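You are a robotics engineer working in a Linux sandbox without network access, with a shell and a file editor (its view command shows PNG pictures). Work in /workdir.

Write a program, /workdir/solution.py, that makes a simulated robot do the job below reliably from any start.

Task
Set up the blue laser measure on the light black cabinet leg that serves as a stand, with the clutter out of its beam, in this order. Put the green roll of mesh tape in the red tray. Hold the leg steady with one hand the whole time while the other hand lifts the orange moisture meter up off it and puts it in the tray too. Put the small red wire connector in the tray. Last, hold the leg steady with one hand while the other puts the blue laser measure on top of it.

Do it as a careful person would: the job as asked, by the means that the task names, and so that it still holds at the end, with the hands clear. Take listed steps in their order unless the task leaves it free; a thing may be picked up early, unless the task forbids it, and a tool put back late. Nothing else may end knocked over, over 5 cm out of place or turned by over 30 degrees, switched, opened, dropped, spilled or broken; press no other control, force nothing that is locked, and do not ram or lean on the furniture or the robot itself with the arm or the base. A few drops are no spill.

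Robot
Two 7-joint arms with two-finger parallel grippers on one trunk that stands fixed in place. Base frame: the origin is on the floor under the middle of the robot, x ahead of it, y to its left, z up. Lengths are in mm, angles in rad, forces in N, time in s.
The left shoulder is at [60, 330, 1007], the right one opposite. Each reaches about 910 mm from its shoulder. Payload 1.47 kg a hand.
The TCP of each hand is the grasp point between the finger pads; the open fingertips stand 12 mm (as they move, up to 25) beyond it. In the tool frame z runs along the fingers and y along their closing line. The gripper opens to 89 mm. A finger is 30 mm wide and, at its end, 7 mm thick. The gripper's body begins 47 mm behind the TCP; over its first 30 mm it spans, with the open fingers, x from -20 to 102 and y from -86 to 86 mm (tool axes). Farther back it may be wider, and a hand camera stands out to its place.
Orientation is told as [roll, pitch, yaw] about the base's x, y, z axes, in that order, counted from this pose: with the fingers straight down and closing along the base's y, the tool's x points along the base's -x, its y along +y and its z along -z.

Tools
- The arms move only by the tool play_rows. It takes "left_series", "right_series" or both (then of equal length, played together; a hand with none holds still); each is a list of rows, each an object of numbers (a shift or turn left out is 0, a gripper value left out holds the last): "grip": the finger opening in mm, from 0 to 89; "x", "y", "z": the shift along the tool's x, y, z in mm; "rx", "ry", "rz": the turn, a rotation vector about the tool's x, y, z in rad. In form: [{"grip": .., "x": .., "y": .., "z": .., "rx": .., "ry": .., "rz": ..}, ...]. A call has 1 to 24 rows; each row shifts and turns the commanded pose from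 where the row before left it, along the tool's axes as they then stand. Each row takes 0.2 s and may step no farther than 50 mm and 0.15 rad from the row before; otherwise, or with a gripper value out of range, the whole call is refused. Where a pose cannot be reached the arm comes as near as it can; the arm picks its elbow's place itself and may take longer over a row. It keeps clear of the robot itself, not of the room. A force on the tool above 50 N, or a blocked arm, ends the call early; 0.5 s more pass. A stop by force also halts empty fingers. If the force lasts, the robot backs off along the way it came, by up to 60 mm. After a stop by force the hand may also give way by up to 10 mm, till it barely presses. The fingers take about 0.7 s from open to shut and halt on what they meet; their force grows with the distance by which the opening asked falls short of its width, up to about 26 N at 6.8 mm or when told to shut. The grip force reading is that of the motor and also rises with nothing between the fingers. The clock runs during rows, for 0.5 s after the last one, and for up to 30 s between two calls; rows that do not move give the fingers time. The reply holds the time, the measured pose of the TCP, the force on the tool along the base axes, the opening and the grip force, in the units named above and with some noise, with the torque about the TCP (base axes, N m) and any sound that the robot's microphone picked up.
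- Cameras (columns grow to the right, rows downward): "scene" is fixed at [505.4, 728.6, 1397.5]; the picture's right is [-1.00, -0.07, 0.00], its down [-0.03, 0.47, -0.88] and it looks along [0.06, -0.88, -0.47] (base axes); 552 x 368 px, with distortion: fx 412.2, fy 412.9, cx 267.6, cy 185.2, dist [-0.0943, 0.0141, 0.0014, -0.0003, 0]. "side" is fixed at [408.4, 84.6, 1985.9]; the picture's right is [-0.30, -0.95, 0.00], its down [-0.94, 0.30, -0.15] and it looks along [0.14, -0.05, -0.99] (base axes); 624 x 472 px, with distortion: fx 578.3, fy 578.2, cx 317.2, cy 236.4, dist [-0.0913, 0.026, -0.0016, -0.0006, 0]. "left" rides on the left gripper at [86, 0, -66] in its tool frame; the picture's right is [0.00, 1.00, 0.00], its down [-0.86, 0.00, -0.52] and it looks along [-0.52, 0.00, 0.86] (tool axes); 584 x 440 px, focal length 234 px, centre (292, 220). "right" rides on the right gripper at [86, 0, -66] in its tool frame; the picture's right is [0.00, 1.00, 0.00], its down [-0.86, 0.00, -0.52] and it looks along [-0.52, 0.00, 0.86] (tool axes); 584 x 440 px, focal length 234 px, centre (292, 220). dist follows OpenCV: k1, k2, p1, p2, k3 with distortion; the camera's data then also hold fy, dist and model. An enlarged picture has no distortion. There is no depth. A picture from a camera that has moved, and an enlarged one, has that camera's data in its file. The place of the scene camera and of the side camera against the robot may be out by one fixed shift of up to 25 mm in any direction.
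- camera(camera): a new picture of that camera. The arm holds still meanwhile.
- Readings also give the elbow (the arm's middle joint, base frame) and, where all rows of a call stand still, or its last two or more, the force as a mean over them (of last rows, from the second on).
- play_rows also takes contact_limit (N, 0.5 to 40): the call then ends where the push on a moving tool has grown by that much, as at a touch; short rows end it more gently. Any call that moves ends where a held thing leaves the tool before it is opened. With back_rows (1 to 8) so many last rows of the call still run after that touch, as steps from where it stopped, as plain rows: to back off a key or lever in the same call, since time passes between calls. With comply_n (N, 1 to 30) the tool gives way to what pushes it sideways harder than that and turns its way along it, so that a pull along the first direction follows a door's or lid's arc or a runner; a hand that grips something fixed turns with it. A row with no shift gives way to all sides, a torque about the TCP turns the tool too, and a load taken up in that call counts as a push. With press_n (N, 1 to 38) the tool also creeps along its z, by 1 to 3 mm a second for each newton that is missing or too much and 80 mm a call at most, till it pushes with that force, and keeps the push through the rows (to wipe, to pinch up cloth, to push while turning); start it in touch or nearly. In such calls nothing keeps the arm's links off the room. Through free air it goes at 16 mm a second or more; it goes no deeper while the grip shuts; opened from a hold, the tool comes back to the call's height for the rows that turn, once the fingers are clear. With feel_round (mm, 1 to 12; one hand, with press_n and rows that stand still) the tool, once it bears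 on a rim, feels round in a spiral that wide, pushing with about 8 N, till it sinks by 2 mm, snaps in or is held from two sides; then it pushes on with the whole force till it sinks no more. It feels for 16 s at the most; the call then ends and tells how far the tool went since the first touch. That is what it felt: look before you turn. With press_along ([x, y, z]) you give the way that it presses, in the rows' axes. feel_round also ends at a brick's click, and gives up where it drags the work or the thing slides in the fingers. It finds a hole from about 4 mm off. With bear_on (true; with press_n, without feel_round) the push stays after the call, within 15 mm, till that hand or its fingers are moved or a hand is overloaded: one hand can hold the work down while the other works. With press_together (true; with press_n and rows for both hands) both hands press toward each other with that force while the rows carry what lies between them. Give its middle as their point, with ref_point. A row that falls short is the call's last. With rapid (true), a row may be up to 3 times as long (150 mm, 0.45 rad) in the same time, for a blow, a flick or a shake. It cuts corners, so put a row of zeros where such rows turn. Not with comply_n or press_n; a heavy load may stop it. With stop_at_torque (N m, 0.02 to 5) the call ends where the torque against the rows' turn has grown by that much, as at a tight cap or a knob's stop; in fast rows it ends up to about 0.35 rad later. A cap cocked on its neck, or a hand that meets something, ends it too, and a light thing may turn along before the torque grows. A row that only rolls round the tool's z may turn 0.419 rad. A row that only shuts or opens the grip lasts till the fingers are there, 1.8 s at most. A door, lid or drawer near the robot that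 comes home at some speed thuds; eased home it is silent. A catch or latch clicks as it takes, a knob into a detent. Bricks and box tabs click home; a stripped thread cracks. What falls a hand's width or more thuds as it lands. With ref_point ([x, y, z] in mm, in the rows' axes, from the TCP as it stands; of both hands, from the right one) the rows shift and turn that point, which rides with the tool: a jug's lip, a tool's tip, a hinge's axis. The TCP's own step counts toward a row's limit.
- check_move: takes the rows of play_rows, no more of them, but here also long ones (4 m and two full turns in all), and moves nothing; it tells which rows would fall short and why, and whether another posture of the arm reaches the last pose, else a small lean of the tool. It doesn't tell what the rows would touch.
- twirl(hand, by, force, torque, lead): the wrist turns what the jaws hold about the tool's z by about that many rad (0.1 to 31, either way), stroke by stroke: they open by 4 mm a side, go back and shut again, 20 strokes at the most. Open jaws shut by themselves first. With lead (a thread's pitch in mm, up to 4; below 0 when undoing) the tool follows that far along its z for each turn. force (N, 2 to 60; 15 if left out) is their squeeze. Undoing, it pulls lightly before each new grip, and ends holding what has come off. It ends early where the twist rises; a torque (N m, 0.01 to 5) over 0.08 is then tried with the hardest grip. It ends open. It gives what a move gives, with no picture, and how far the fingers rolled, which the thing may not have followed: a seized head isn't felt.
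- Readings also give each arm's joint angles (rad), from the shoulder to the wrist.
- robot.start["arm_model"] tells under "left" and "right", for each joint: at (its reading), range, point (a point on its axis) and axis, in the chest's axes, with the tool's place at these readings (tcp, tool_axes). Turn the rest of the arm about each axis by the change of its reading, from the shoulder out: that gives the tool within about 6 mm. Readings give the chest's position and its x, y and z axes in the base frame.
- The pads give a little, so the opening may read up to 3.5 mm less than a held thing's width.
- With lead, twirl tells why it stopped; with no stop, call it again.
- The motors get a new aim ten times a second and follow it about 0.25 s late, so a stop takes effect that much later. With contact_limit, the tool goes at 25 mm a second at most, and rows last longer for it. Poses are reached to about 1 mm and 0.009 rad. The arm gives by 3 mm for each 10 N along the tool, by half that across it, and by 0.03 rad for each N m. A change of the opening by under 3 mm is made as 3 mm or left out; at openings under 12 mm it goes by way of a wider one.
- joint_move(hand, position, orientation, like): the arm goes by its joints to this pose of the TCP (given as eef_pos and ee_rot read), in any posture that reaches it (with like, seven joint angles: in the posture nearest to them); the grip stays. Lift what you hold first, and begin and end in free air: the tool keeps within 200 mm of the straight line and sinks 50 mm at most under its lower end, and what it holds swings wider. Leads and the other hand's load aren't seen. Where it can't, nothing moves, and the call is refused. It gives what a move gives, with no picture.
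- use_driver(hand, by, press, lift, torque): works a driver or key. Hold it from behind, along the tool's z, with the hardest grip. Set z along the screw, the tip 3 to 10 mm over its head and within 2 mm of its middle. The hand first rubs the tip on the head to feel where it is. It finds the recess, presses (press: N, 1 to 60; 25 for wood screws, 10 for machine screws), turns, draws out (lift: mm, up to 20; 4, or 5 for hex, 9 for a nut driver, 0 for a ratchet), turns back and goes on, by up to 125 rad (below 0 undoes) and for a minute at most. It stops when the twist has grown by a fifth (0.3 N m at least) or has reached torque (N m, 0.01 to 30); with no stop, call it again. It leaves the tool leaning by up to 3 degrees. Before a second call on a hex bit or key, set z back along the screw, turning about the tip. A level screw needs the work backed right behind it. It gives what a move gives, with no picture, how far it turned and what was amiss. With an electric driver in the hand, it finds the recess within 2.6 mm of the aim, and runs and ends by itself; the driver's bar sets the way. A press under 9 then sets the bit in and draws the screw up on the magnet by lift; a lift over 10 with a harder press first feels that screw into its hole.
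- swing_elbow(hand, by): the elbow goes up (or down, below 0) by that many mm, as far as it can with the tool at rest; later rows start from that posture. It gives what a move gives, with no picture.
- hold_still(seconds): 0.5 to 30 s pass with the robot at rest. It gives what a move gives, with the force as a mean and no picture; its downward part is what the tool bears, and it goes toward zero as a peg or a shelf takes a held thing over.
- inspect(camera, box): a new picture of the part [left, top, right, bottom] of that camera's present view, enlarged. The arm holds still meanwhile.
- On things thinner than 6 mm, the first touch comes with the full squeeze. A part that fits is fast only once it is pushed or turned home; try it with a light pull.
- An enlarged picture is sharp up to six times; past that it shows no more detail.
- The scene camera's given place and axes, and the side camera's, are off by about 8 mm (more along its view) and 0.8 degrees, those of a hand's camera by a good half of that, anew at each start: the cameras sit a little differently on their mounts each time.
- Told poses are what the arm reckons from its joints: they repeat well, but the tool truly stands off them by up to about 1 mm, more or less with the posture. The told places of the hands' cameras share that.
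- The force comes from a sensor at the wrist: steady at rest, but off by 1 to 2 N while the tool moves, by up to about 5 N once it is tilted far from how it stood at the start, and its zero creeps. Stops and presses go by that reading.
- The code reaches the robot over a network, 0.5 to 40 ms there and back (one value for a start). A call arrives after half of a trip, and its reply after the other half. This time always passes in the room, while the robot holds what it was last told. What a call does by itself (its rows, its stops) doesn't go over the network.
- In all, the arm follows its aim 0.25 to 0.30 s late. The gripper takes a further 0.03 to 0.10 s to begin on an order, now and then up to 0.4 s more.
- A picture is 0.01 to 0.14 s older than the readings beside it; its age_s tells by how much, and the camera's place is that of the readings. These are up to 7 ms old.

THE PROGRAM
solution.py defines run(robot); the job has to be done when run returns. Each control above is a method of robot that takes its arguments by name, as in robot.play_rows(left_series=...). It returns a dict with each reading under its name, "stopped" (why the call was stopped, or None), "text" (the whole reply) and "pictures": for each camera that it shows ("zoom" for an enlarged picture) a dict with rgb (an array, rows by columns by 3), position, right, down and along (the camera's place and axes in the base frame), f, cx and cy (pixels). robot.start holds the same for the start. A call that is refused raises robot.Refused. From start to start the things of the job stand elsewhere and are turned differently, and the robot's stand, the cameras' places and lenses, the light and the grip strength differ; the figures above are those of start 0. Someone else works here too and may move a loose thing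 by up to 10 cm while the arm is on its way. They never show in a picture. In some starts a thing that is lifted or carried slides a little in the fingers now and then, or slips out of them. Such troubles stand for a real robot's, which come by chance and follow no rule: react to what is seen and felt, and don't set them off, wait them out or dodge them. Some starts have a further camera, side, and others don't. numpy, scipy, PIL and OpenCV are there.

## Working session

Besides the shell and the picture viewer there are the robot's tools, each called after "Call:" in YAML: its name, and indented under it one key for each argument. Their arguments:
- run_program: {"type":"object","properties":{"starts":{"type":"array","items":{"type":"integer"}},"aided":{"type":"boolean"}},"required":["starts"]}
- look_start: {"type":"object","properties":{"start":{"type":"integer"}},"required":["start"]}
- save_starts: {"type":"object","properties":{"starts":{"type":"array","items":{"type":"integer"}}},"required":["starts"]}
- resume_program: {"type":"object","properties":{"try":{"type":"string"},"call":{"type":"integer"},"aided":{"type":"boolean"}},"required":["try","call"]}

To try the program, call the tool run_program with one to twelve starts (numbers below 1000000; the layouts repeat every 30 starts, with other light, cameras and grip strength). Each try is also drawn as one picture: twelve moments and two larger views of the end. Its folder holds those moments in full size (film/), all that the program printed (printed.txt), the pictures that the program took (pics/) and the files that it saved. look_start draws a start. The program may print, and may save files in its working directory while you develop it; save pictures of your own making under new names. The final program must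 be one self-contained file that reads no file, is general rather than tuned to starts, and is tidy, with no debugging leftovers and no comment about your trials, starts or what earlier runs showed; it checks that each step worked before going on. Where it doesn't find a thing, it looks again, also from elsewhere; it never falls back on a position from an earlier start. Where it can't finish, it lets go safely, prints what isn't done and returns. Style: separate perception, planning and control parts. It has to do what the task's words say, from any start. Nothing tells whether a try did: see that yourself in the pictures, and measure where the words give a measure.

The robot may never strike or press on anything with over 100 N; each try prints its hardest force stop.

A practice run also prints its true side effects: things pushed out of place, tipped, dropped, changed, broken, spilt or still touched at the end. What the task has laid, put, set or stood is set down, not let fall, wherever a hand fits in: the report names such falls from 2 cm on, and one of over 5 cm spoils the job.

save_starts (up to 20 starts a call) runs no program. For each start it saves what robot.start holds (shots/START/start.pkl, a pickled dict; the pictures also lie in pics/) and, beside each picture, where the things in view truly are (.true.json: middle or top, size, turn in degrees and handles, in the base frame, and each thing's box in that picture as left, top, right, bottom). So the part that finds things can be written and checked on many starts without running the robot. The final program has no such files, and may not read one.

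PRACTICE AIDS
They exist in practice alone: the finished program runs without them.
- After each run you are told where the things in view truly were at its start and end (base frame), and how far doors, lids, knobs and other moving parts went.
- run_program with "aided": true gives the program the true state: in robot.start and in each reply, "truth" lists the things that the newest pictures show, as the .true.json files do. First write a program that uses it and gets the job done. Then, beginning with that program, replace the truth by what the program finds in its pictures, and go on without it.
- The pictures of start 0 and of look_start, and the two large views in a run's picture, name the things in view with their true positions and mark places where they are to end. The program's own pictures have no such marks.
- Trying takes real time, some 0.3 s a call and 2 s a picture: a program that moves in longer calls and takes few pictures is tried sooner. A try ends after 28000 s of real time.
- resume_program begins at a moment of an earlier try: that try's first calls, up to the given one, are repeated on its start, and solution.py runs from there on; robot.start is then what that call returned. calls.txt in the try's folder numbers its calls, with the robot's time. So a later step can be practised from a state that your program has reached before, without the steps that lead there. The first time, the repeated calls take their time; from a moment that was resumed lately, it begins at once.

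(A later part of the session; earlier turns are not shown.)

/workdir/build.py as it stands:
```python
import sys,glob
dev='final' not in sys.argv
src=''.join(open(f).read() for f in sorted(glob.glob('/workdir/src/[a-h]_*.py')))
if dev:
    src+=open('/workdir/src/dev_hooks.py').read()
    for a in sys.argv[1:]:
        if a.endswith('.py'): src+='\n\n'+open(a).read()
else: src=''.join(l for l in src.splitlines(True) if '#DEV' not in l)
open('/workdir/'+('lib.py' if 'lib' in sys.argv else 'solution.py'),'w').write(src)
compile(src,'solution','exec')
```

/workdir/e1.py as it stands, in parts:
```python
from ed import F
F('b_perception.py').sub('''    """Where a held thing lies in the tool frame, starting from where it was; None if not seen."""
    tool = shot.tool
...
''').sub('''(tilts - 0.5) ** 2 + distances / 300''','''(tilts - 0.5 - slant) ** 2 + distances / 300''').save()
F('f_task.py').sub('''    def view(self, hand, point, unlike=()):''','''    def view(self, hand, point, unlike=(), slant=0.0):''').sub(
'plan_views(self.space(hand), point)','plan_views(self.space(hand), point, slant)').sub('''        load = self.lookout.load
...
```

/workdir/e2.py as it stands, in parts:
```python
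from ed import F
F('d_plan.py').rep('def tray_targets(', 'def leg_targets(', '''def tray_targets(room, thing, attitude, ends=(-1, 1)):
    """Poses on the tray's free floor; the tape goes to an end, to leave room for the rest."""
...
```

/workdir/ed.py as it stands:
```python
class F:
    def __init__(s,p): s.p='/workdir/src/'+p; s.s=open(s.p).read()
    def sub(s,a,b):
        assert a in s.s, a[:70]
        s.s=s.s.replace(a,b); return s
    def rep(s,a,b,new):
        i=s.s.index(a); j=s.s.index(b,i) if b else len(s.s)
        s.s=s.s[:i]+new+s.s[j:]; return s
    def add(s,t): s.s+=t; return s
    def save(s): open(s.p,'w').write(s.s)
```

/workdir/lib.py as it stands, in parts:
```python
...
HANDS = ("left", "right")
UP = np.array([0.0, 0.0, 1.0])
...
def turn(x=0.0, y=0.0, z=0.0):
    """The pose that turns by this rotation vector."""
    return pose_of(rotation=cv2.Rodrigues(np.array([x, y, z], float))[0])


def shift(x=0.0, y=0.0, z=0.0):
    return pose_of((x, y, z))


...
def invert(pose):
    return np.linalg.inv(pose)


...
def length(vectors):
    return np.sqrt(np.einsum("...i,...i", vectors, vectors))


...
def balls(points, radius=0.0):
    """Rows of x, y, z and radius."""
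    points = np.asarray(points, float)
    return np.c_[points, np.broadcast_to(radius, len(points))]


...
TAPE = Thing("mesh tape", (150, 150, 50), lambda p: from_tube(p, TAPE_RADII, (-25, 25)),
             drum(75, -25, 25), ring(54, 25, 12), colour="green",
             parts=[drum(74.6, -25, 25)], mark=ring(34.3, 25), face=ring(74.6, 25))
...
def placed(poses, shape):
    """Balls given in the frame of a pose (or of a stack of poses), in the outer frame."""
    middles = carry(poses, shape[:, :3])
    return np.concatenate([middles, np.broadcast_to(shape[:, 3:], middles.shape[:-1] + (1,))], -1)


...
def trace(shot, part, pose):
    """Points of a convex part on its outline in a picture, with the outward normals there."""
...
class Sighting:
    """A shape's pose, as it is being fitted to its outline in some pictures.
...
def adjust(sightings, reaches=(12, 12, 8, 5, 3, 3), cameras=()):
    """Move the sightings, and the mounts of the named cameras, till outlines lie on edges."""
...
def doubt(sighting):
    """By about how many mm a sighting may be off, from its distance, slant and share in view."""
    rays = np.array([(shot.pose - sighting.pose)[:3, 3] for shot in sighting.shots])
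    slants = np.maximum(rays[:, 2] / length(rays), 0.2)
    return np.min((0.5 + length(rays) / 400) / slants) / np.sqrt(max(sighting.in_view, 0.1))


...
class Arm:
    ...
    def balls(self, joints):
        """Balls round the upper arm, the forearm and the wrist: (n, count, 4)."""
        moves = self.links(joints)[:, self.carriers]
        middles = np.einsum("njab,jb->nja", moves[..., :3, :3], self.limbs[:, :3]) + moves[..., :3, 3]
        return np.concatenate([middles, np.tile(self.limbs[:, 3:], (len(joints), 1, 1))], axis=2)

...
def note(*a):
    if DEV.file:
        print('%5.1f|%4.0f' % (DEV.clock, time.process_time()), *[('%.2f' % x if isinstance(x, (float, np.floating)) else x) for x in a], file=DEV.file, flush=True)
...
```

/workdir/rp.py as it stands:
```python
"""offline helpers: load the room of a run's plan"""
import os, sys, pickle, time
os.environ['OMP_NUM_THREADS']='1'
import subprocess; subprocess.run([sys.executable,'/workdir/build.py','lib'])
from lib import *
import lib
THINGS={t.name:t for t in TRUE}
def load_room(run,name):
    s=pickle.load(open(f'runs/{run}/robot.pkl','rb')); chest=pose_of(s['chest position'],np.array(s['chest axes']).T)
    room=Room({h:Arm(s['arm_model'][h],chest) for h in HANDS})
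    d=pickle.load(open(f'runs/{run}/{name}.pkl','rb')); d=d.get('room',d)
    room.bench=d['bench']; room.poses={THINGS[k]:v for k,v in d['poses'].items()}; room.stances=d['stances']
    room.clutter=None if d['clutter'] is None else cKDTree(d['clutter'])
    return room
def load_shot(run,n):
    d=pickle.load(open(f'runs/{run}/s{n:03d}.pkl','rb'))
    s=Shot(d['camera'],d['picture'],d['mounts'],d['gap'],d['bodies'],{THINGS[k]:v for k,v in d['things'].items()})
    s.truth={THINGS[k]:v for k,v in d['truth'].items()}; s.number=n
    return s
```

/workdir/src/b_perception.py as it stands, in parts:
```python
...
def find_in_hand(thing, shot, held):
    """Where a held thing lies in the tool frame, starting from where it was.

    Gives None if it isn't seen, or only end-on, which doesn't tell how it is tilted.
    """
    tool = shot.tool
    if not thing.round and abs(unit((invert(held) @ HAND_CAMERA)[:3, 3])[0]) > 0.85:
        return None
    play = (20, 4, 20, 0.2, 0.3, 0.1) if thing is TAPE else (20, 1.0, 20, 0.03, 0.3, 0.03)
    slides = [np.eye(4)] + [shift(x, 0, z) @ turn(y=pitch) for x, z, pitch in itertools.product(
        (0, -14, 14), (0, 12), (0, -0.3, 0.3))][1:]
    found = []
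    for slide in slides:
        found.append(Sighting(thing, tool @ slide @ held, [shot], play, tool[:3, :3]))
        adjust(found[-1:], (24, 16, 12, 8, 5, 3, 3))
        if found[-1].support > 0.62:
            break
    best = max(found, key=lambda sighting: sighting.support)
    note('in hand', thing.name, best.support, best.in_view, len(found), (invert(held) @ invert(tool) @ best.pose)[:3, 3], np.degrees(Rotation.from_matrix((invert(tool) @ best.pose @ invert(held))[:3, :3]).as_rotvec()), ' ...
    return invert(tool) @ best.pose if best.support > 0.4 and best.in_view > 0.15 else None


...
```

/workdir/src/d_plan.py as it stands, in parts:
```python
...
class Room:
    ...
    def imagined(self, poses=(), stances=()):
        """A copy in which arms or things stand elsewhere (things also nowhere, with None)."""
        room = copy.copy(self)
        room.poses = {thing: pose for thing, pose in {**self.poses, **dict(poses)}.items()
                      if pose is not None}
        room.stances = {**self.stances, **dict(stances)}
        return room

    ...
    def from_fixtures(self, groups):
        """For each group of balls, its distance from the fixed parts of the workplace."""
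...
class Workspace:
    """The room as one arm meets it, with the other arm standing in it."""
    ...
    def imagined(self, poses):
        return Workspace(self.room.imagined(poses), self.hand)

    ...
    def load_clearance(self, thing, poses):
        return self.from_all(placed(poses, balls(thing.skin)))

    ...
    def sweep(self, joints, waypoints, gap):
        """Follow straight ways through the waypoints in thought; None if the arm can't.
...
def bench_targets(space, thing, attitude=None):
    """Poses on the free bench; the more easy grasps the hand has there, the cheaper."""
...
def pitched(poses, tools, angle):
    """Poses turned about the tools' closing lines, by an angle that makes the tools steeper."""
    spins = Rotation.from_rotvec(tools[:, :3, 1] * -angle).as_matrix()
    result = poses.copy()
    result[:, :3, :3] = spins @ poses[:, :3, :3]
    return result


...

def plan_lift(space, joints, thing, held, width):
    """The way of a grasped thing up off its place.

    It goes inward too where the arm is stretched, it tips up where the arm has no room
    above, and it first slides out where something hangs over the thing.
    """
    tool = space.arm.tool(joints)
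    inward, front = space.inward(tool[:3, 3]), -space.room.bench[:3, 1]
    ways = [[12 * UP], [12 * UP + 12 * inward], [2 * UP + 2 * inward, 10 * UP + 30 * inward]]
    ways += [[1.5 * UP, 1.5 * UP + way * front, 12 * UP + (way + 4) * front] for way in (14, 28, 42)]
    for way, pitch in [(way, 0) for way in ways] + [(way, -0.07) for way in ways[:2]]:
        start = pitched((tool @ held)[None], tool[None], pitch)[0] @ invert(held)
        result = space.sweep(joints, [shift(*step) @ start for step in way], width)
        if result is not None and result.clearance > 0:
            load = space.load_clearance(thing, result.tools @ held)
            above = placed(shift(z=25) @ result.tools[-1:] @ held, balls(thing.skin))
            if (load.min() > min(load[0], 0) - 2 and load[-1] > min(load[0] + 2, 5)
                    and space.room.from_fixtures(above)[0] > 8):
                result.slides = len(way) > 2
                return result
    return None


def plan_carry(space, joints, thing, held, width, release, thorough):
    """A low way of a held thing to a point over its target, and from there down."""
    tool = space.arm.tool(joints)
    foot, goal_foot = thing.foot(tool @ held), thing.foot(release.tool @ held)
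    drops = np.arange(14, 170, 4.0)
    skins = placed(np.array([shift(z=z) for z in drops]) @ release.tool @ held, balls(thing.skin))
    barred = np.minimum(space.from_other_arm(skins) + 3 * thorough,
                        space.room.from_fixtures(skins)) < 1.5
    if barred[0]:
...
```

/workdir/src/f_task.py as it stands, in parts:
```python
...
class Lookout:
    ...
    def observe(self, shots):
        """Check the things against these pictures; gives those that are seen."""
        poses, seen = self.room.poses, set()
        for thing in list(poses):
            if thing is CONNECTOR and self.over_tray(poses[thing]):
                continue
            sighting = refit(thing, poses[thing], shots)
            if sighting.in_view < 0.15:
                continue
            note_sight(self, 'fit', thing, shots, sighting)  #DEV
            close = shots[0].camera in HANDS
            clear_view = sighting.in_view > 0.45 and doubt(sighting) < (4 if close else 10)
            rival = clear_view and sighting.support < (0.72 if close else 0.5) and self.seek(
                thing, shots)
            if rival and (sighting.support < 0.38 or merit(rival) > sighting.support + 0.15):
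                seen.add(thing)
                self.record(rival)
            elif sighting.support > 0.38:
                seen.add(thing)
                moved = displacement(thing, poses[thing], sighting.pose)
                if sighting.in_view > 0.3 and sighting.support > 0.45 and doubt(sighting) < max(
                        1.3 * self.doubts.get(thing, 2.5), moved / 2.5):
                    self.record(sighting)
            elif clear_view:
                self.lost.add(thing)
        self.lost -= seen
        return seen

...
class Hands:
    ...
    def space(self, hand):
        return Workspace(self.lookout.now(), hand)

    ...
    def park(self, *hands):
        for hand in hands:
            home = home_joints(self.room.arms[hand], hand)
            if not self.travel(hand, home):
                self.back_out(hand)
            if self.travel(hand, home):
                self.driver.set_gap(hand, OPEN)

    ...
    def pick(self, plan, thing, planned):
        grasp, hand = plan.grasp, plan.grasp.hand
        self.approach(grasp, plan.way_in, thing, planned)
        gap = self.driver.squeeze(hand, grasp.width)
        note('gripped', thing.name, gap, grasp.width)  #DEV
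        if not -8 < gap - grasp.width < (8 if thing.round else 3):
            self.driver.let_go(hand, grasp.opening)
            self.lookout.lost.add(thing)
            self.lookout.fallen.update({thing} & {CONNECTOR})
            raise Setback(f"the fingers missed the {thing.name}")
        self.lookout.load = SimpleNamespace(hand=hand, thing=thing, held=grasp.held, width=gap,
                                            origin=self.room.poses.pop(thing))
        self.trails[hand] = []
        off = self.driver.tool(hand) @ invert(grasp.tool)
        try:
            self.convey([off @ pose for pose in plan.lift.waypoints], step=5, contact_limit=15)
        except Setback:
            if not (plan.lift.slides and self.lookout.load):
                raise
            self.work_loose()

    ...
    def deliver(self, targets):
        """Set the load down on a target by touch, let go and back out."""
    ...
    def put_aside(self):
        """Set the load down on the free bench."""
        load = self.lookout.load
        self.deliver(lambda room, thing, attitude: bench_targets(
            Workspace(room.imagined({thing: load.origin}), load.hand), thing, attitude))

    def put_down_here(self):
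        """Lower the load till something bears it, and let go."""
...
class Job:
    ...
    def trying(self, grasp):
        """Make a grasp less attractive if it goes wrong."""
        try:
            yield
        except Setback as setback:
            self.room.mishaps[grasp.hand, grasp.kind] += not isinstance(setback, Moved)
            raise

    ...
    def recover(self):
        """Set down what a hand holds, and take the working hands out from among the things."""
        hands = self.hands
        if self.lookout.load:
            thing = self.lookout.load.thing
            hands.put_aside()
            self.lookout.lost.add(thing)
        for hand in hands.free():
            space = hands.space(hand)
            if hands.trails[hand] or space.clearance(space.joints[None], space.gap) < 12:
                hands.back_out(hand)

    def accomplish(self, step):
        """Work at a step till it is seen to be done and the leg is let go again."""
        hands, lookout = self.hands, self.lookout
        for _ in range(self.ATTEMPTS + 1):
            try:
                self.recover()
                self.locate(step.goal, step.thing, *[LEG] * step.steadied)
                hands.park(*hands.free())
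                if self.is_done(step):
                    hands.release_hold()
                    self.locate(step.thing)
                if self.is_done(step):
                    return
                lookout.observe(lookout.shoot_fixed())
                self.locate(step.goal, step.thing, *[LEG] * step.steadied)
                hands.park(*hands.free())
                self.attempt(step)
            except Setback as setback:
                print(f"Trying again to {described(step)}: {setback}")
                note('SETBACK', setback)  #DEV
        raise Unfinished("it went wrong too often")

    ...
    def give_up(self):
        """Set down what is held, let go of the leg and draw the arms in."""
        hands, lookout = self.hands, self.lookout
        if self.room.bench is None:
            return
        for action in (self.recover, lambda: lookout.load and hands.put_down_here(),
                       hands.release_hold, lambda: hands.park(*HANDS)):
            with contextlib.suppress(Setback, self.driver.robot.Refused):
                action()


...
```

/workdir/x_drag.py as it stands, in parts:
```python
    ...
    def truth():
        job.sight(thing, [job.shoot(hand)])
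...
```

```bash
cd /workdir; cat > e3.py <<'EOF'
from ed import F
F('d_plan.py').rep('def plan_lift(', 'def plan_carry(', '''def plan_lift(space, joints, thing, held, width):
    """The way of a grasped thing up off its place.

    It goes inward too where the arm is stretched, it tips up where the arm has no room
    above, and it first slides out where something hangs over the thing.
    """
    def is_roofed(tool):
        above = placed(shift(z=25) @ tool[None] @ held, balls(thing.skin))
        return space.room.from_fixtures(above)[0] < 8

    tool = space.arm.tool(joints)
    inward, front = space.inward(tool[:3, 3]), -space.room.bench[:3, 1]
    ups = [[12 * UP], [12 * UP + 12 * inward], [2 * UP + 2 * inward, 10 * UP + 30 * inward]]
    slides = [[1.5 * UP, 1.5 * UP + way * front, 12 * UP + (way + 4) * front] for way in (14, 28, 42)]
    ways = [(way, 0) for way in (slides + ups if is_roofed(tool) else ups + slides)]
    for way, pitch in ways + [(way, -0.07) for way in ups[:2]]:
        start = pitched((tool @ held)[None], tool[None], pitch)[0] @ invert(held)
        result = space.sweep(joints, [shift(*step) @ start for step in way], width)
        if result is not None and result.clearance > 0 and not is_roofed(result.tools[-1]):
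            load = space.load_clearance(thing, result.tools @ held)
            if load.min() > min(load[0], 0) - 2 and load[-1] > min(load[0] + 2, 5):
                result.roofed = is_roofed(tool)
                return result
    return None


''').save()
F('f_task.py').sub('plan.lift.slides','plan.lift.roofed').sub('''        """Set the load down on the free bench."""
        load = self.lookout.load
        self.deliver(lambda room, thing, attitude: bench_targets(
            Workspace(room.imagined({thing: load.origin}), load.hand), thing, attitude))
''','''        """Set the load down on the free bench, or failing that, where it is."""
        load = self.lookout.load
        try:
            self.deliver(lambda room, thing, attitude: bench_targets(
                Workspace(room.imagined({thing: load.origin}), load.hand), thing, attitude))
        except Setback:
            if self.lookout.load:
                self.put_down_here()
            raise
''').sub('''        for action in (self.recover, lambda: lookout.load and hands.put_down_here(),
                       hands.release_hold, lambda: hands.park(*HANDS)):
''','''        for action in (self.recover, hands.release_hold, lambda: hands.park(*HANDS)):
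''').sub('''        hands, lookout = self.hands, self.lookout
        if self.room.bench is None:
            return
''','''        hands = self.hands
        if self.room.bench is None:
            return
''').sub('''                if sighting.in_view > 0.3 and sighting.support > 0.45 and doubt(sighting) < max(
                        1.3 * self.doubts.get(thing, 2.5), moved / 2.5):
''','''                if sighting.in_view > 0.3 and sighting.support > 0.45 and doubt(sighting) < max(
                        1.3 * self.doubts.get(thing, 2.5), moved / (2.5 if close else 6)):
''').sub('''            self.room.mishaps[grasp.hand, grasp.kind] += not isinstance(setback, Moved)
''','''            self.room.mishaps[grasp.hand, grasp.kind] += 0.3 if isinstance(setback, Moved) else 1
''').save()
EOF
python e3.py; python build.py; sed -n '/def work_loose/,/def convey/p' src/f_task.py
```

```text
    def work_loose(self):
        """Draw a load that is wedged by the wall toward the bench's front, rocking it."""
        load, driver, front = self.lookout.load, self.driver, -self.room.bench[:3, 1]
        start = driver.tool(load.hand)
        for stroke in range(30):
            tool = driver.tool(load.hand)
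            if (tool - start)[:3, 3] @ front > 20:
                return
            pivot = shift(*((tool @ load.held)[:3, 3] - 0.9 * load.thing.radius * front))
            angles = 0.12 * (-1) ** stroke * np.sin(np.arange(1, 7) * np.pi / 6)
            driver.press_through(load.hand, [pivot @ turn(z=angle) @ invert(pivot) @ tool
                                             for angle in angles], front, min(35, 26 + 2 * stroke))
            self.check_grip()
        self.put_down_here()
        raise Setback(f"the {load.thing.name} is stuck")

    def convey(self, waypoints, **options):
```

Call:
run_program:
  starts: [44,19,26,21]
  aided: true

```text
start 44: the program ran to its end; ended at 305 s after 170 calls; force stops 0; side effects: none; picture: runs/028_start44/film.png
truly, at the start (base frame, mm): mesh tape middle [724.0, -411.0, 916.0], turned 48.0 degrees; punch list tray top [489.0, -160.0, 894.0], turned 45.0 degrees; cabinet leg middle [663.0, 45.0, 940.0], turned -135.0 degrees; moisture meter middle [657.0, 39.0, 1004.0], turned -135.0 degrees; wire connector middle [623.0, -57.0, 903.0], turned 176.0 degrees; laser measure middle [692.0, 204.0, 905.0], turned -48.0 degrees; moisture meter power switch middle [698.0, 80.0, 1025.0], turned to -0.0 degrees (shut 0.0, open 50.0); laser measure power switch middle [659.0, 240.0, 927.0], turned to 0.0 degrees (shut 0.0, open 50.0); laser measure measure key middle [681.0, 216.0, 924.0], slid to -0.0 (shut 0.0, open 4.0); punch list tray middle [489.0, -160.0, 920.0], turned 45.0 degrees
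truly, at the end (base frame, mm): mesh tape middle [461.0, -195.0, 919.0], turned 35.0 degrees; punch list tray top [489.0, -160.0, 894.0], turned 45.0 degrees; cabinet leg middle [663.0, 45.0, 940.0], turned -129.0 degrees; moisture meter middle [542.0, -106.0, 908.0], turned 143.0 degrees; wire connector middle [460.0, -198.0, 907.0], turned -156.0 degrees; laser measure middle [663.0, 44.0, 1005.0], turned -99.0 degrees
truly, parts that move: moisture meter power switch turns from 0 (shut) to 50 (open) degrees: -0 at the start, -0 to -0 on the way, -0 at the end; laser measure power switch turns from 0 (shut) to 50 (open) degrees: 0 at the start, 0 to 0 on the way, -0 at the end; laser measure measure key slides from 0 (shut) to 4 (open) mm: -0 at the start, -0 to -0 on the way, -0 at the end
All four steps are done.

start 19: the program ran to its end; ended at 273 s after 171 calls; force stops 0; side effects: none; picture: runs/028_start19/film.png
truly, at the start (base frame, mm): mesh tape middle [648.0, -368.0, 915.0], turned 110.0 degrees; punch list tray top [506.0, -146.0, 894.0], turned -47.0 degrees; cabinet leg middle [621.0, 86.0, 940.0], turned -135.0 degrees; moisture meter middle [616.0, 81.0, 1004.0], turned -135.0 degrees; wire connector middle [711.0, 60.0, 903.0], turned -158.0 degrees; laser measure middle [820.0, 376.0, 905.0], turned 161.0 degrees; moisture meter power switch middle [656.0, 122.0, 1025.0], turned to -0.0 degrees (shut 0.0, open 50.0); punch list tray middle [506.0, -146.0, 920.0], turned -47.0 degrees
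truly, at the end (base frame, mm): mesh tape middle [532.0, -183.0, 919.0], turned 106.0 degrees; punch list tray top [506.0, -146.0, 894.0], turned -47.0 degrees; cabinet leg middle [620.0, 86.0, 940.0], turned -136.0 degrees; moisture meter middle [450.0, -88.0, 908.0], turned -130.0 degrees; wire connector middle [533.0, -191.0, 907.0], turned 155.0 degrees; laser measure middle [620.0, 86.0, 1005.0], turned -120.0 degrees
truly, parts that move: moisture meter power switch turns from 0 (shut) to 50 (open) degrees: -0 at the start, -0 to -0 on the way, -0 at the end; laser measure measure key slides from 0 (shut) to 4 (open) mm: -0 at the start, -0 to -0 on the way, -0 at the end; laser measure power switch turns from 0 (shut) to 50 (open) degrees: 0 at the start, 0 to 0 on the way, -0 at the end
All four steps are done.

start 26: the program ran to its end; ended at 267 s after 154 calls; force stops 0; side effects: none; picture: runs/028_start26/film.png
truly, at the start (base frame, mm): mesh tape middle [720.0, -263.0, 915.0], turned -40.0 degrees; punch list tray top [508.0, -74.0, 894.0], turned 140.0 degrees; cabinet leg middle [741.0, 37.0, 940.0], turned -135.0 degrees; moisture meter middle [736.0, 32.0, 1004.0], turned -135.0 degrees; wire connector middle [814.0, 97.0, 903.0], turned 75.0 degrees; laser measure middle [921.0, 194.0, 905.0], turned -31.0 degrees; punch list tray middle [508.0, -74.0, 920.0], turned 140.0 degrees
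truly, at the end (base frame, mm): mesh tape middle [470.0, -49.0, 919.0], turned -13.0 degrees; cabinet leg middle [740.0, 37.0, 940.0], turned -136.0 degrees; moisture meter middle [558.0, -126.0, 908.0], turned -131.0 degrees; wire connector middle [470.0, -47.0, 907.0], turned 37.0 degrees; laser measure middle [741.0, 36.0, 1005.0], turned 0.0 degrees
truly, parts that move: moisture meter power switch turns from 0 (shut) to 50 (open) degrees: -0 at the start, -0 to -0 on the way, -0 at the end; laser measure power switch turns from 0 (shut) to 50 (open) degrees: 0 at the start, 0 to 0 on the way, -0 at the end; laser measure measure key slides from 0 (shut) to 4 (open) mm: -0 at the start, -0 to -0 on the way, -0 at the end
All four steps are done.

start 21: the program ran to its end; ended at 246 s after 153 calls; force stops 0; side effects: none; picture: runs/028_start21/film.png
truly, at the start (base frame, mm): mesh tape middle [621.0, -366.0, 915.0], turned 113.0 degrees; punch list tray top [428.0, -145.0, 894.0], turned -45.0 degrees; cabinet leg middle [605.0, 32.0, 940.0], turned -135.0 degrees; moisture meter middle [599.0, 27.0, 1004.0], turned -135.0 degrees; wire connector middle [544.0, -59.0, 903.0], turned 47.0 degrees; laser measure middle [625.0, 140.0, 905.0], turned 137.0 degrees; moisture meter power switch middle [640.0, 67.0, 1025.0], turned to -0.0 degrees (shut 0.0, open 50.0); punch list tray middle [428.0, -145.0, 920.0], turned -45.0 degrees; laser measure measure key middle [637.0, 129.0, 924.0], slid to -0.0 (shut 0.0, open 4.0); laser measure power switch middle [661.0, 107.0, 927.0], turned to 0.0 degrees (shut 0.0, open 50.0)
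truly, at the end (base frame, mm): mesh tape middle [466.0, -174.0, 919.0], turned 123.0 degrees; cabinet leg middle [605.0, 32.0, 940.0], turned -134.0 degrees; moisture meter middle [381.0, -100.0, 908.0], turned -135.0 degrees; wire connector middle [467.0, -175.0, 907.0], turned 43.0 degrees; laser measure middle [604.0, 31.0, 1005.0], turned -150.0 degrees
truly, parts that move: moisture meter power switch turns from 0 (shut) to 50 (open) degrees: -0 at the start, -0 to -0 on the way, -0 at the end; laser measure measure key slides from 0 (shut) to 4 (open) mm: -0 at the start, -0 to -0 on the way, -0 at the end; laser measure power switch turns from 0 (shut) to 50 (open) degrees: 0 at the start, 0 to 0 on the way, -0 at the end
Trying again to put the mesh tape in the red tray: there is no way to set the mesh tape down
Trying again to put the mesh tape in the red tray: there is no way to set the mesh tape down
All four steps are done.
```

```bash
cd /workdir; grep -v "  fit \| bench \|clutter" runs/028_start21/trace.txt | cut -c1-150 | sed -n '/===== mesh/,/===== moist/p' | head -50; echo; grep -v "  fit \| bench \|clutter" runs/028_start44/trace.txt | cut -c1-130 | sed -n '/gripped mesh/,/delivery/p'
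```

```text
 33.3|  17 ===== mesh tape
 33.3|  19 PLAN 1 r 1.5(g0.5 t0 x53 o28|d1.0 sh0 cl9) None
 51.0|  19   > r play_ 1 [ 221.2 -533.8 1056.8] F [-0.2  0.   0.2] g 71.90   
 52.4|  19   > r joint 0 [ 415.5 -475.6 1095.1] F [-0.4  0.2 -0.2] g 71.90  dq 0.01  
 53.7|  19   > r joint 0 [ 608.4 -417.3 1011.9] F [-0.1  0.  -0.1] g 71.90  dq 0.01  
 56.1|  19   > r play_ 6 [ 607.5 -418.2  969.7] F [-0.2 -0.1  0.6] g 71.90   
 58.5|  19   > r play_ 6 [ 608.4 -415.9  922.9] F [-0.1  0.   0.1] g 71.90   
 61.3|  19   > r play_ 9 [ 607.8 -415.2  922.9] F [0.  0.1 0.4] g 44.70   
 61.3|  19 gripped mesh tape 44.70 44
 62.5|  19   > r play_ 3 [ 608.8 -415.7  935.1] F [ 0.   0.3 -1.9] g 44.70   
 62.5|  20 in hand mesh tape 0.87 0.50 13 [-0.1 -0.1  1.4] [ 0.  -0.3  0.2] s16 err [-0.1  0.1  0.5]
 62.5|  20 delivery 0.59 short 0 cl 7.97 [ 464.  -173.7  919. ]
 64.6|  20   > r play_ 6 [ 607.6 -416.  1005.2] F [-0.3  0.  -1.7] g 44.70   
 66.5|  20   > r play_ 7 [ 534.7 -320.7 1003.5] F [ 0.  -0.2 -1.7] g 44.70   
 68.6|  20   > r play_ 8 [ 459.7 -226.6 1003.6] F [-0.1 -0.2 -1.7] g 44.70   
 68.6|  20 in hand mesh tape 0.67 0.25 3 [-7.4  4.5 11.5] [-10.3  19.9  -0.4] s17 err [-6.4  5.3 11.9]
 68.6|  20       spot connector r17 [543.2 -57.3 903. ] 0 up 1 sup 0.72 view 0.67 moved 1.76 err [-0.8  1.7  0. ]
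 68.6|  20 SETBACK there is no way to set the mesh tape down
 68.6|  20 in hand mesh tape 0.63 0.28 11 [-1.6  0.1 -1.2] [-0.5 -0.3  1.7] s18 err [-7.5  5.2  9.3]
 68.6|  20       spot connector r18 [543.5 -57.3 903. ] -0 up 1 sup 0.62 view 0.67 moved 1.65 err [-0.5  1.7  0. ]
 73.1|  20   > r play_ 17 [ 460.6 -226.9  936.9] F [ 0.1  0.  -1.8] g 44.70   
 74.8|  20   > r play_ 5 [ 460.8 -227.2  937.2] F [ 0.  -0.1  0.2] g 58.90   
 76.8|  20   > r play_ 7 [ 460.2 -226.9  982.2] F [-0.3 -0.2 -0.2] g 58.90   
 78.5|  20   > r play_ 6 [ 426.1 -224.2  982.2] F [0.  0.  0.2] g 58.90   
 78.5|  20 SETBACK there is no way to set the mesh tape down
 81.1|  20   > r play_ 10 [ 350.3 -217.6 1006.4] F [-0.1 -0.1  0. ] g 58.90   
 82.2|  20   > r joint 0 [ 418.  -185.5 1054. ] F [0.  0.1 0.1] g 58.90  dq 0.01  
 83.3|  20   > r play_ 1 [ 418.4 -185.2 1054.2] F [0.2 0.1 0.4] g 88.70   
 83.3|  21       spot tape r19 [ 466.8 -174.   919. ] 0 up 1 sup 0.95 view 1.00 moved 11.66 err [ 0.8 -0.   0. ]
 85.7|  21   > r joint 0 [ 221.5 -533.4 1057.1] F [-0.1  0.   0. ] g 88.70  dq 0.02  
 85.7|  21 ===== moisture meter

 60.6|  19 gripped mesh tape 46.00 46
 61.3|  19   > r play_ 1 [ 722.7 -359.9  926.2] F [-1.8 -1.7  1.2] g 46.00   
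 62.5|  19   > r play_ 6 [ 721.7 -360.3  926.6] F [-2.6 -2.1  1.4] g 46.00  stopped in row 3 (right hand): the force on the tool c
 64.8|  19   > r play_ 6 [ 715.4 -362.4  925.4] F [  8.9 -14.3  -2.8] g 48.30   
 67.1|  19   > r play_ 6 [ 716.1 -361.6  927.2] F [ 28.  -21.1  -0.6] g 46.50   
 68.9|  19   > r play_ 6 [ 711.6 -363.9  925.9] F [  8.9 -20.4  -0.4] g 48.10   
 70.7|  19   > r play_ 6 [ 713.6 -362.6  927.5] F [ 31.2 -27.7  -0.5] g 46.00   
 72.4|  19   > r play_ 6 [ 708.8 -365.   926.9] F [ 10.3 -25.7  -0.9] g 47.10   
 74.2|  19   > r play_ 6 [ 711.2 -363.   927.3] F [ 30.1 -31.6  -5.1] g 46.50   
 76.0|  19   > r play_ 6 [ 708.4 -364.4  926.6] F [  9.7 -27.9  -1.2] g 47.60   
 77.7|  19   > r play_ 6 [ 711.2 -361.8  927.7] F [ 30.9 -31.9  -5. ] g 46.50   
 79.5|  19   > r play_ 6 [ 708.2 -363.4  926.9] F [ 12.1 -28.9  -1.3] g 47.60   
 81.3|  19   > r play_ 6 [ 682.5 -309.1  926.1] F [ 0.   0.5 -2.6] g 45.50   
 81.3|  20 in hand mesh tape 0.73 0.48 1 [ 0.8 -0.8  3.1] [-0.5  0.1 -1.6] s16 err [-0.8 -0.4  0.4]
 81.3|  20 delivery 0.63 short 0 cl 7.12 [ 458.8 -195.8  919. ]
```

```bash
cd /workdir; cat > q23.py <<'EOF'
from rp import *
import glob,re
def old(thing, shot, held):
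    tool = shot.tool
    play = (20, 4, 20, 0.2, 0.3, 0.1) if thing is TAPE else (20, 1.0, 20, 0.03, 0.3, 0.03)
    slides = [np.eye(4)] + [shift(x, 0, z) @ turn(y=pitch) for x, z, pitch in itertools.product((0, -14, 14), (0, 12), (0, -0.3, 0.3))][1:]
    found = []
    for slide in slides:
        found.append(Sighting(thing, tool @ slide @ held, [shot], play, tool[:3, :3]))
        adjust(found[-1:], (24, 16, 12, 8, 5, 3, 3))
        if found[-1].support > 0.62: break
    return max(found, key=lambda sighting: sighting.support)
def new(thing, shot, held):
    tool = shot.tool
    play = (20, 4, 20, 0.2, 0.3, 0.1) if thing is TAPE else (20, 1.0, 20, 0.03, 0.3, 0.03)
    best = Sighting(thing, tool @ held, [shot], np.minimum(play, [3,3,3,.05,.05,.05]), tool[:3, :3])
    adjust([best], (6, 4, 3, 3))
    first=best; score=best.support+0.08
    for x, z, pitch in itertools.product((0, -14, 14), (0, 12), (0, -0.3, 0.3)):
        if score > 0.78: break
        slid = Sighting(thing, tool @ shift(x, 0, z) @ turn(y=pitch) @ held, [shot], play, tool[:3, :3])
        adjust([slid], (24, 16, 12, 8, 5, 3, 3))
        s = slid.support * min(1, slid.in_view / max(first.in_view, 1e-3) + 0.2)
        if s > score: best, score = slid, s
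    best.first=first.support
    return best
rows=[]
for run in sorted(os.listdir('runs')):
    if not re.match(sys.argv[1],run) or not os.path.exists(f'runs/{run}/trace.txt'): continue
    for m in re.finditer(r'in hand (\w+ \w+) .* s(\d+) err',open(f'runs/{run}/trace.txt').read()):
        thing=THINGS[m.group(1)]; shot=load_shot(run,int(m.group(2)))
        d=pickle.load(open(f'runs/{run}/s{shot.number:03d}.pkl','rb'))
        held=invert(shot.tool)@shot.things[thing]; t=shot.truth[thing]
        e0=length((shot.things[thing]-t)[:3,3])
        a,b=old(thing,shot,held),new(thing,shot,held)
        ea,eb=(length((s.pose-t)[:3,3]) for s in (a,b))
        rows.append((e0,ea,eb))
        if max(ea,eb)>3.5 or e0>5: print(run,shot.number,thing.name,'prior %.1f old %.1f (%.2f %.2f) new %.1f (%.2f %.2f) first %.2f'%(e0,ea,a.support,a.in_view,eb,b.support,b.in_view,b.first))
rows=np.array(rows); print(len(rows),rows.mean(0),np.percentile(rows,95,axis=0))
EOF
timeout 560 python q23.py '0(18|19|20|27|28)_' 2>&1 | grep -v start44 | tail -50
```

```text
020_start0 65 laser measure prior 2.7 old 4.2 (0.84 0.42) new 4.2 (0.84 0.42) first 0.65
020_start0 66 laser measure prior 4.4 old 3.7 (0.83 0.41) new 3.9 (0.80 0.42) first 0.80
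020_start0 67 laser measure prior 3.7 old 1.9 (0.75 0.65) new 3.9 (0.85 0.64) first 0.85
020_start0 75 laser measure prior 2.9 old 2.0 (0.96 0.46) new 3.6 (0.86 0.45) first 0.86
020_start0 94 laser measure prior 13.1 old 0.9 (0.99 0.64) new 3.4 (0.75 0.63) first 0.75
020_start20 120 laser measure prior 1.7 old 3.5 (0.89 0.86) new 2.3 (0.94 0.86) first 0.94
020_start20 121 laser measure prior 3.8 old 3.6 (0.90 0.86) new 3.6 (0.90 0.86) first 0.90
020_start22 71 laser measure prior 8.5 old 1.5 (1.00 0.81) new 1.5 (1.00 0.81) first 0.62
020_start25 23 mesh tape prior 7.9 old 0.9 (0.97 0.52) new 1.8 (0.86 0.55) first 0.86
020_start25 83 laser measure prior 5.1 old 1.1 (1.00 0.60) new 1.0 (1.00 0.60) first 1.00
020_start28 28 moisture meter prior 3.4 old 4.8 (0.94 0.57) new 3.9 (0.89 0.57) first 0.89
020_start28 29 moisture meter prior 4.1 old 4.3 (0.90 0.83) new 4.3 (0.90 0.83) first 0.90
020_start28 46 laser measure prior 1.5 old 5.6 (0.68 0.89) new 2.0 (0.95 0.87) first 0.95
020_start28 47 laser measure prior 5.9 old 11.1 (0.63 0.90) new 5.7 (0.67 0.89) first 0.67
020_start28 48 laser measure prior 11.1 old 10.9 (0.62 0.89) new 11.7 (0.58 0.90) first 0.58
020_start28 68 laser measure prior 3.8 old 4.0 (1.00 0.37) new 3.9 (1.00 0.36) first 1.00
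028_start21 18 mesh tape prior 14.6 old 15.3 (0.80 0.23) new 14.3 (0.72 0.24) first 0.72
028_start26 17 mesh tape prior 6.5 old 1.5 (0.99 0.51) new 1.5 (0.99 0.51) first 0.99
291 [1.8 1.5 1.4] [3.7 3.2 3.1]
```

```bash
cd /workdir; cat > e4.py <<'EOF'
from ed import F
F('b_perception.py').rep('''    slides = [np.eye(4)] + [shift(x, 0, z)''', '''    note('in hand',''', '''    best = unmoved = Sighting(thing, tool @ held, [shot], np.repeat((3, 0.05), 3).clip(max=play),
                              tool[:3, :3])
    adjust([unmoved], (6, 4, 3, 3))
    record = unmoved.support + 0.06
    for x, z, pitch in itertools.product((0, -14, 14), (0, 12), (0, -0.3, 0.3)):
        slid = Sighting(thing, tool @ shift(x, 0, z) @ turn(y=pitch) @ held, [shot], play,
                        tool[:3, :3])
        adjust([slid], (24, 16, 12, 8, 5, 3, 3))
        score = slid.support * min(1, 0.2 + slid.in_view / max(unmoved.in_view, 0.01))
        if score > record:
            best, record = slid, score
        if record > 0.75:
            break
''').sub('best.in_view, len(found), ','best.in_view, best is unmoved, ').save()
EOF
python e4.py; python - <<'EOF'
import re
s=open('/workdir/q23.py').read()
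a=s.index('def new('); b=s.index('rows=[]')
s=s[:a]+'''def new(thing,shot,held):
    h=find_in_hand(thing,shot,held)
    return SimpleNamespace(pose=shot.tool@(held if h is None else h),support=0,in_view=0,first=h is None)
'''+s[b:]
s=s.replace('held=invert(shot.tool)@shot.things[thing]','held=shift(*np.random.randn(3)*0.7)@invert(shot.tool)@shot.things[thing]')
open('/workdir/q23.py','w').write(s)
EOF
timeout 560 python q23.py '0(18|19|20|27|28)_' 2>&1 | grep -v start44 | tail -50
```

```text
020_start0 65 laser measure prior 2.7 old 4.1 (0.84 0.42) new 3.0 (0.00 0.00) first 0.00
020_start0 66 laser measure prior 4.4 old 3.7 (0.83 0.41) new 3.9 (0.00 0.00) first 0.00
020_start0 67 laser measure prior 3.7 old 1.9 (0.75 0.64) new 4.3 (0.00 0.00) first 0.00
020_start0 94 laser measure prior 13.1 old 0.8 (0.99 0.64) new 0.8 (0.00 0.00) first 0.00
020_start13 74 laser measure prior 1.4 old 1.4 (0.71 0.79) new 3.8 (0.00 0.00) first 0.00
020_start13 75 laser measure prior 2.1 old 2.7 (0.68 0.63) new 3.9 (0.00 0.00) first 0.00
020_start20 120 laser measure prior 1.7 old 3.5 (0.88 0.86) new 2.6 (0.00 0.00) first 0.00
020_start20 121 laser measure prior 3.8 old 3.6 (0.89 0.86) new 3.6 (0.00 0.00) first 0.00
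020_start22 71 laser measure prior 8.5 old 1.5 (1.00 0.81) new 1.5 (0.00 0.00) first 0.00
020_start25 23 mesh tape prior 7.9 old 0.9 (0.97 0.52) new 1.4 (0.00 0.00) first 0.00
020_start25 83 laser measure prior 5.1 old 1.1 (1.00 0.60) new 1.0 (0.00 0.00) first 0.00
020_start28 28 moisture meter prior 3.4 old 4.7 (0.95 0.57) new 4.7 (0.00 0.00) first 0.00
020_start28 29 moisture meter prior 4.1 old 4.3 (0.91 0.83) new 4.3 (0.00 0.00) first 0.00
020_start28 46 laser measure prior 1.5 old 5.6 (0.70 0.89) new 2.0 (0.00 0.00) first 0.00
020_start28 47 laser measure prior 5.9 old 11.2 (0.63 0.90) new 5.6 (0.00 0.00) first 0.00
020_start28 48 laser measure prior 11.1 old 7.3 (0.66 0.89) new 11.0 (0.00 0.00) first 0.00
020_start28 55 laser measure prior 2.4 old 3.5 (1.00 0.70) new 3.4 (0.00 0.00) first 0.00
020_start28 68 laser measure prior 3.8 old 4.0 (1.00 0.37) new 3.9 (0.00 0.00) first 0.00
027_start26 20 mesh tape prior 1.7 old 21.3 (0.78 0.27) new 0.3 (0.00 0.00) first 0.00
028_start21 17 mesh tape prior 1.3 old 16.9 (0.78 0.23) new 0.9 (0.00 0.00) first 0.00
028_start21 18 mesh tape prior 14.6 old 15.2 (0.82 0.23) new 14.4 (0.00 0.00) first 0.00
028_start26 17 mesh tape prior 6.5 old 1.5 (0.99 0.51) new 1.5 (0.00 0.00) first 0.00
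291 [1.8 1.6 1.4] [3.7 3.3 3. ]
```

```bash
cd /workdir; cat build.py; for f in src/[a-f]_*.py; do awk -v f=$f 'length($0)>100 && $0 !~ /#DEV/ {print f":"NR": "$0}' $f; done; cat src/c_arm.py
```

```text
import sys,glob
dev='final' not in sys.argv
src=''.join(open(f).read() for f in sorted(glob.glob('/workdir/src/[a-h]_*.py')))
if dev:
    src+=open('/workdir/src/dev_hooks.py').read()
    for a in sys.argv[1:]:
        if a.endswith('.py'): src+='\n\n'+open(a).read()
else: src=''.join(l for l in src.splitlines(True) if '#DEV' not in l)
open('/workdir/'+('lib.py' if 'lib' in sys.argv else 'solution.py'),'w').write(src)
compile(src,'solution','exec')
src/b_perception.py:117:             hidden = from_box(carry(invert(self.bench), far), *FIXTURES["dust sheet"]).min(axis=1) < 30
src/b_perception.py:157:         steepness = unit(carry(invert(pose), shot.pose[None, :3, 3])[0] - shape.mark.mean(axis=0))[2]
src/b_perception.py:236:             offsets[rim] = find_edges(shot, "light green", pixels[rim], stride * normals[rim], reach)
src/b_perception.py:375:     for tilt, rise in itertools.product([(0, 0), (0.4, 0), (-0.4, 0), (0, 0.4), (0, -0.4)], (10, 35)):
src/c_arm.py:125:         middles = np.einsum("njab,jb->nja", moves[..., :3, :3], self.limbs[:, :3]) + moves[..., :3, 3]
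src/d_plan.py:76:             least[low] = np.minimum(least[low], np.maximum(beside - 3 - groups[low][:, 3], above[low]))
src/d_plan.py:149:                 least[doubtful] = self.from_all(placed(tools[doubtful], hand_balls(round(gap))[::stride]))
src/d_plan.py:234:     wishes = [(blend(*tools, share), (0, 60), (0, 60), (0.25, 0.5, 0.75)) for share in (0.25, 0.5, 0.75)]
src/d_plan.py:238:         (shift(*(way * space.inward(tool[:3, 3]) + rise * UP)) @ tool, start + share * (end - start))
src/d_plan.py:328:     tools = np.array([aimed(point, radial + side, tilt) @ shift(*-(HAND_CAMERA[:3, 3] + far * sight))
src/d_plan.py:446:                                         np.radians([11, 15, 19, 22, 25, 28, 32]), (30, 36, 42, 48)).T
src/d_plan.py:483:     yaws = np.radians([0] if thing.round else [0, 82, 90, 98, 180, 262, 270, 278, 45, 135, 225, 315])
src/d_plan.py:584:         clearance = np.minimum(space.hand_clearance(tools[kept], width + 8), beside - 1 + 3 * thorough)
src/d_plan.py:613:     slides = [[1.5 * UP, 1.5 * UP + way * front, 12 * UP + (way + 4) * front] for way in (14, 28, 42)]
src/d_plan.py:667:                        + 0.3 * tight(load.min(), 12) + (abs(aside) + drawn + level - BENCH_TOP) / 400
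src/d_plan.py:759:             spare = beside.from_other_arm(np.array([room_needed(*cases[k], hand_balls) for k in index]))
src/d_plan.py:788:     return first_few(map(worked_out, pair_up(space, thing, options, holds)), 2, 16) if holds else None
src/d_plan.py:797:     if thing.bare is None or pose[2, 2] < 0.997 or thing.foot(pose) > BENCH_TOP + 2 or not len(index):
src/d_plan.py:801:             carry(pose, thing.bare), np.radians([25, 38, 48, 56, 62, 67]), np.radians([0, -15, 15])):
src/e_control.py:64:         return self.pass_through(hand, blend(start, goal, np.cumsum(shares) / shares.sum()), **options)
src/f_task.py:578:         return lambda room, thing, attitude: sparing(hold, thing, leg_targets(room, thing, attitude))


# ======================================================================================
# Planning
# ======================================================================================

class Arm:
    """Kinematics of one arm; every method works on stacks of joint vectors."""

    LEAST_ELBOW_BEND = 0.66
    LONGEST_STRETCH = 648.0

    def __init__(self, model, chest):
        self.at = np.array(model["at"])
        self.low, self.high = np.array(model["range"]).T + [[0.12], [-0.12]]
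        self.low[3] = self.LEAST_ELBOW_BEND
        self.points = carry(chest, np.array(model["point"]))
        self.axes = np.array(model["axis"]) @ chest[:3, :3].T
        self.axes /= length(self.axes)[:, None]
        self.cross = np.cross(np.eye(3), self.axes[:, None])
        axes = Rotation.from_matrix(np.array(model["tool_axes"]).T).as_matrix()
        self.tool_at = chest @ pose_of(model["tcp"], axes)
        self.shoulder = self.points[1]
        self.limbs, self.carriers = self.model_limbs()

    def model_limbs(self):
        """Balls round the limbs at the model's readings, and the link that carries each.

        The upper arm bows toward the other arm, and the forearm's end away from it.
        """
        mirror = np.sign(self.axes[0, 2])
        upper, forearm = unit(self.points[2] - self.shoulder), self.axes[4]
        forearm = forearm * np.sign(forearm @ (self.points[4] - self.points[3]))
        limbs = [
            (1, self.shoulder, upper, 1, [(0, 105, 56), (70, 115, 50), (130, 105, 52),
                                          (140, 30, 52), (200, 0, 54)]),
            (2, self.points[2], upper, 3, [(-15, 10, 60)]),
            (2, self.points[3], upper, 3, [(0, 35, 54), (0, -45, 54)]),
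            (3, self.points[4], forearm, 3, [(-310, -45, 48), (-295, 0, 52), (-250, 0, 50)]),
            (4, self.points[4], forearm, 5, [(-205, 0, 48), (-160, -25, 46), (-110, -62, 38),
                                             (-55, -78, 36), (0, -60, 52), (0, 0, 54)])]
        rows = [(*(origin + along * way + mirror * aside * self.axes[joint]), radius, link)
                for link, origin, way, joint, members in limbs for along, aside, radius in members]
        return np.array(rows)[:, :4], np.array(rows)[:, 4].astype(int)

    def links(self, joints):
        """How each link has moved from the model's readings: (n, 7, 4, 4)."""
        angles = (joints - self.at)[..., None, None]
        spins = (np.eye(3) + np.sin(angles) * self.cross
                 + (1 - np.cos(angles)) * (self.cross @ self.cross))
        moves = np.zeros(joints.shape + (4, 4))
        moves[..., :3, :3], moves[..., 3, 3] = spins, 1
        moves[..., :3, 3] = self.points - np.einsum("njab,jb->nja", spins, self.points)
        for joint in range(1, 7):
            moves[:, joint] = moves[:, joint - 1] @ moves[:, joint]
        return moves

    def pivots(self, moves):
        return np.einsum("njab,jb->nja", moves[..., :3, :3], self.points) + moves[..., :3, 3]

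    def tool(self, joints):
        tools = self.links(np.atleast_2d(joints))[:, 6] @ self.tool_at
        return tools if joints.ndim == 2 else tools[0]

    def solve(self, targets, joints, rounds=25):
        """Joint vectors near the given ones that reach the targets, and which of them do."""
        joints = np.array(joints, float)
        for remaining in range(rounds, -1, -1):
            moves = self.links(joints)
            tools = moves[:, 6] @ self.tool_at
            spin = Rotation.from_matrix(targets[:, :3, :3] @ tools[:, :3, :3].transpose(0, 2, 1))
            error = np.c_[(targets - tools)[:, :3, 3] / 400, spin.as_rotvec()]
            size = length(error)
            if not remaining or size.max() < 5e-4:
                break
            axes = np.einsum("njab,jb->nja", moves[..., :3, :3], self.axes)
            sweep = np.cross(axes, tools[:, None, :3, 3] - self.pivots(moves)) / 400
            slopes = np.concatenate([sweep, axes], axis=2)
            normal = slopes.transpose(0, 2, 1) @ slopes + np.eye(6) * 4e-4
            error *= np.minimum(1, 0.5 / (size + 1e-9))[:, None]
            step = (slopes @ np.linalg.solve(normal, error[..., None]))[..., 0]
            step /= np.maximum(1, np.abs(step).max(axis=1, keepdims=True) / 0.5)
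            joints = np.clip(joints + step, np.minimum(self.low, joints),
                             np.maximum(self.high, joints))
        return joints, size < 2.5e-3

    def stretch(self, targets):
        """How far from the shoulder the forearm has to end for these tool poses."""
        wrists = targets[..., :3, 3] - 247 * targets[..., :3, 2] - self.shoulder
        along = np.sum(wrists * targets[..., :3, 2], axis=-1)
        across = np.sqrt(np.maximum(np.sum(wrists ** 2, axis=-1) - along ** 2, 0))
        return np.hypot(along, across - 76)

    def in_range(self, targets):
        return self.stretch(targets) < self.LONGEST_STRETCH

    def reach(self, targets, lean=0.0):
        """Joint vectors for the targets with the elbow up, or leaning to a side."""
        wrists = targets[:, :3, 3] - 230 * targets[:, :3, 2] - self.shoulder
        stretch = np.clip((length(wrists) - 250) / 450, 0, 1)
        joints = np.zeros((len(targets), 7))
        joints[:, 0] = heading(wrists) * np.sign(self.axes[0, 2]) - lean * (1 - stretch)
        joints[:, 1], joints[:, 2] = -0.3 + 1.4 * stretch, lean
        joints[:, 3], joints[:, 5] = 2.3 - 1.4 * stretch, 1.1
        rest = self.tool(joints)
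        facing = np.einsum("nab,na->nb", rest[:, :3, :3], targets[:, :3, 0])
        roll = heading(facing) * np.sign(self.axes[6] @ self.tool_at[:3, 2])
        joints[:, 6] = np.clip(roll, self.low[6], self.high[6])
        return self.solve(targets, joints)

    def follow(self, joints, poses):
        """The joints along a row of tool poses, or None where the arm can't follow."""
        path = []
        for pose in poses:
            step, reached = self.solve(pose[None], joints[None], rounds=8)
            if not reached[0] or np.abs(step[0] - joints).max() > 0.7:
                return None
            joints = step[0]
            path.append(joints)

    def balls(self, joints):
        """Balls round the upper arm, the forearm and the wrist: (n, count, 4)."""
        moves = self.links(joints)[:, self.carriers]
        middles = np.einsum("njab,jb->nja", moves[..., :3, :3], self.limbs[:, :3]) + moves[..., :3, 3]
        return np.concatenate([middles, np.tile(self.limbs[:, 3:], (len(joints), 1, 1))], axis=2)

    def column(self):
        return balls(self.shoulder + corners((0,), (0,), (-240, -160, -80, 0)), 72)

    def strain(self, joints):
        """A cost for postures near joint limits, a stretched elbow or a straight wrist."""
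        room = np.minimum(joints - self.low, self.high - joints)
        return (np.sum(np.maximum(0, 1 - room / 0.35) ** 2, axis=1)
                + 0.05 * np.sum(joints[:, (2, 4, 6)] ** 2, axis=1)
                + 0.3 * np.maximum(0, 1 - np.abs(joints[:, 5]) / 0.4))
```

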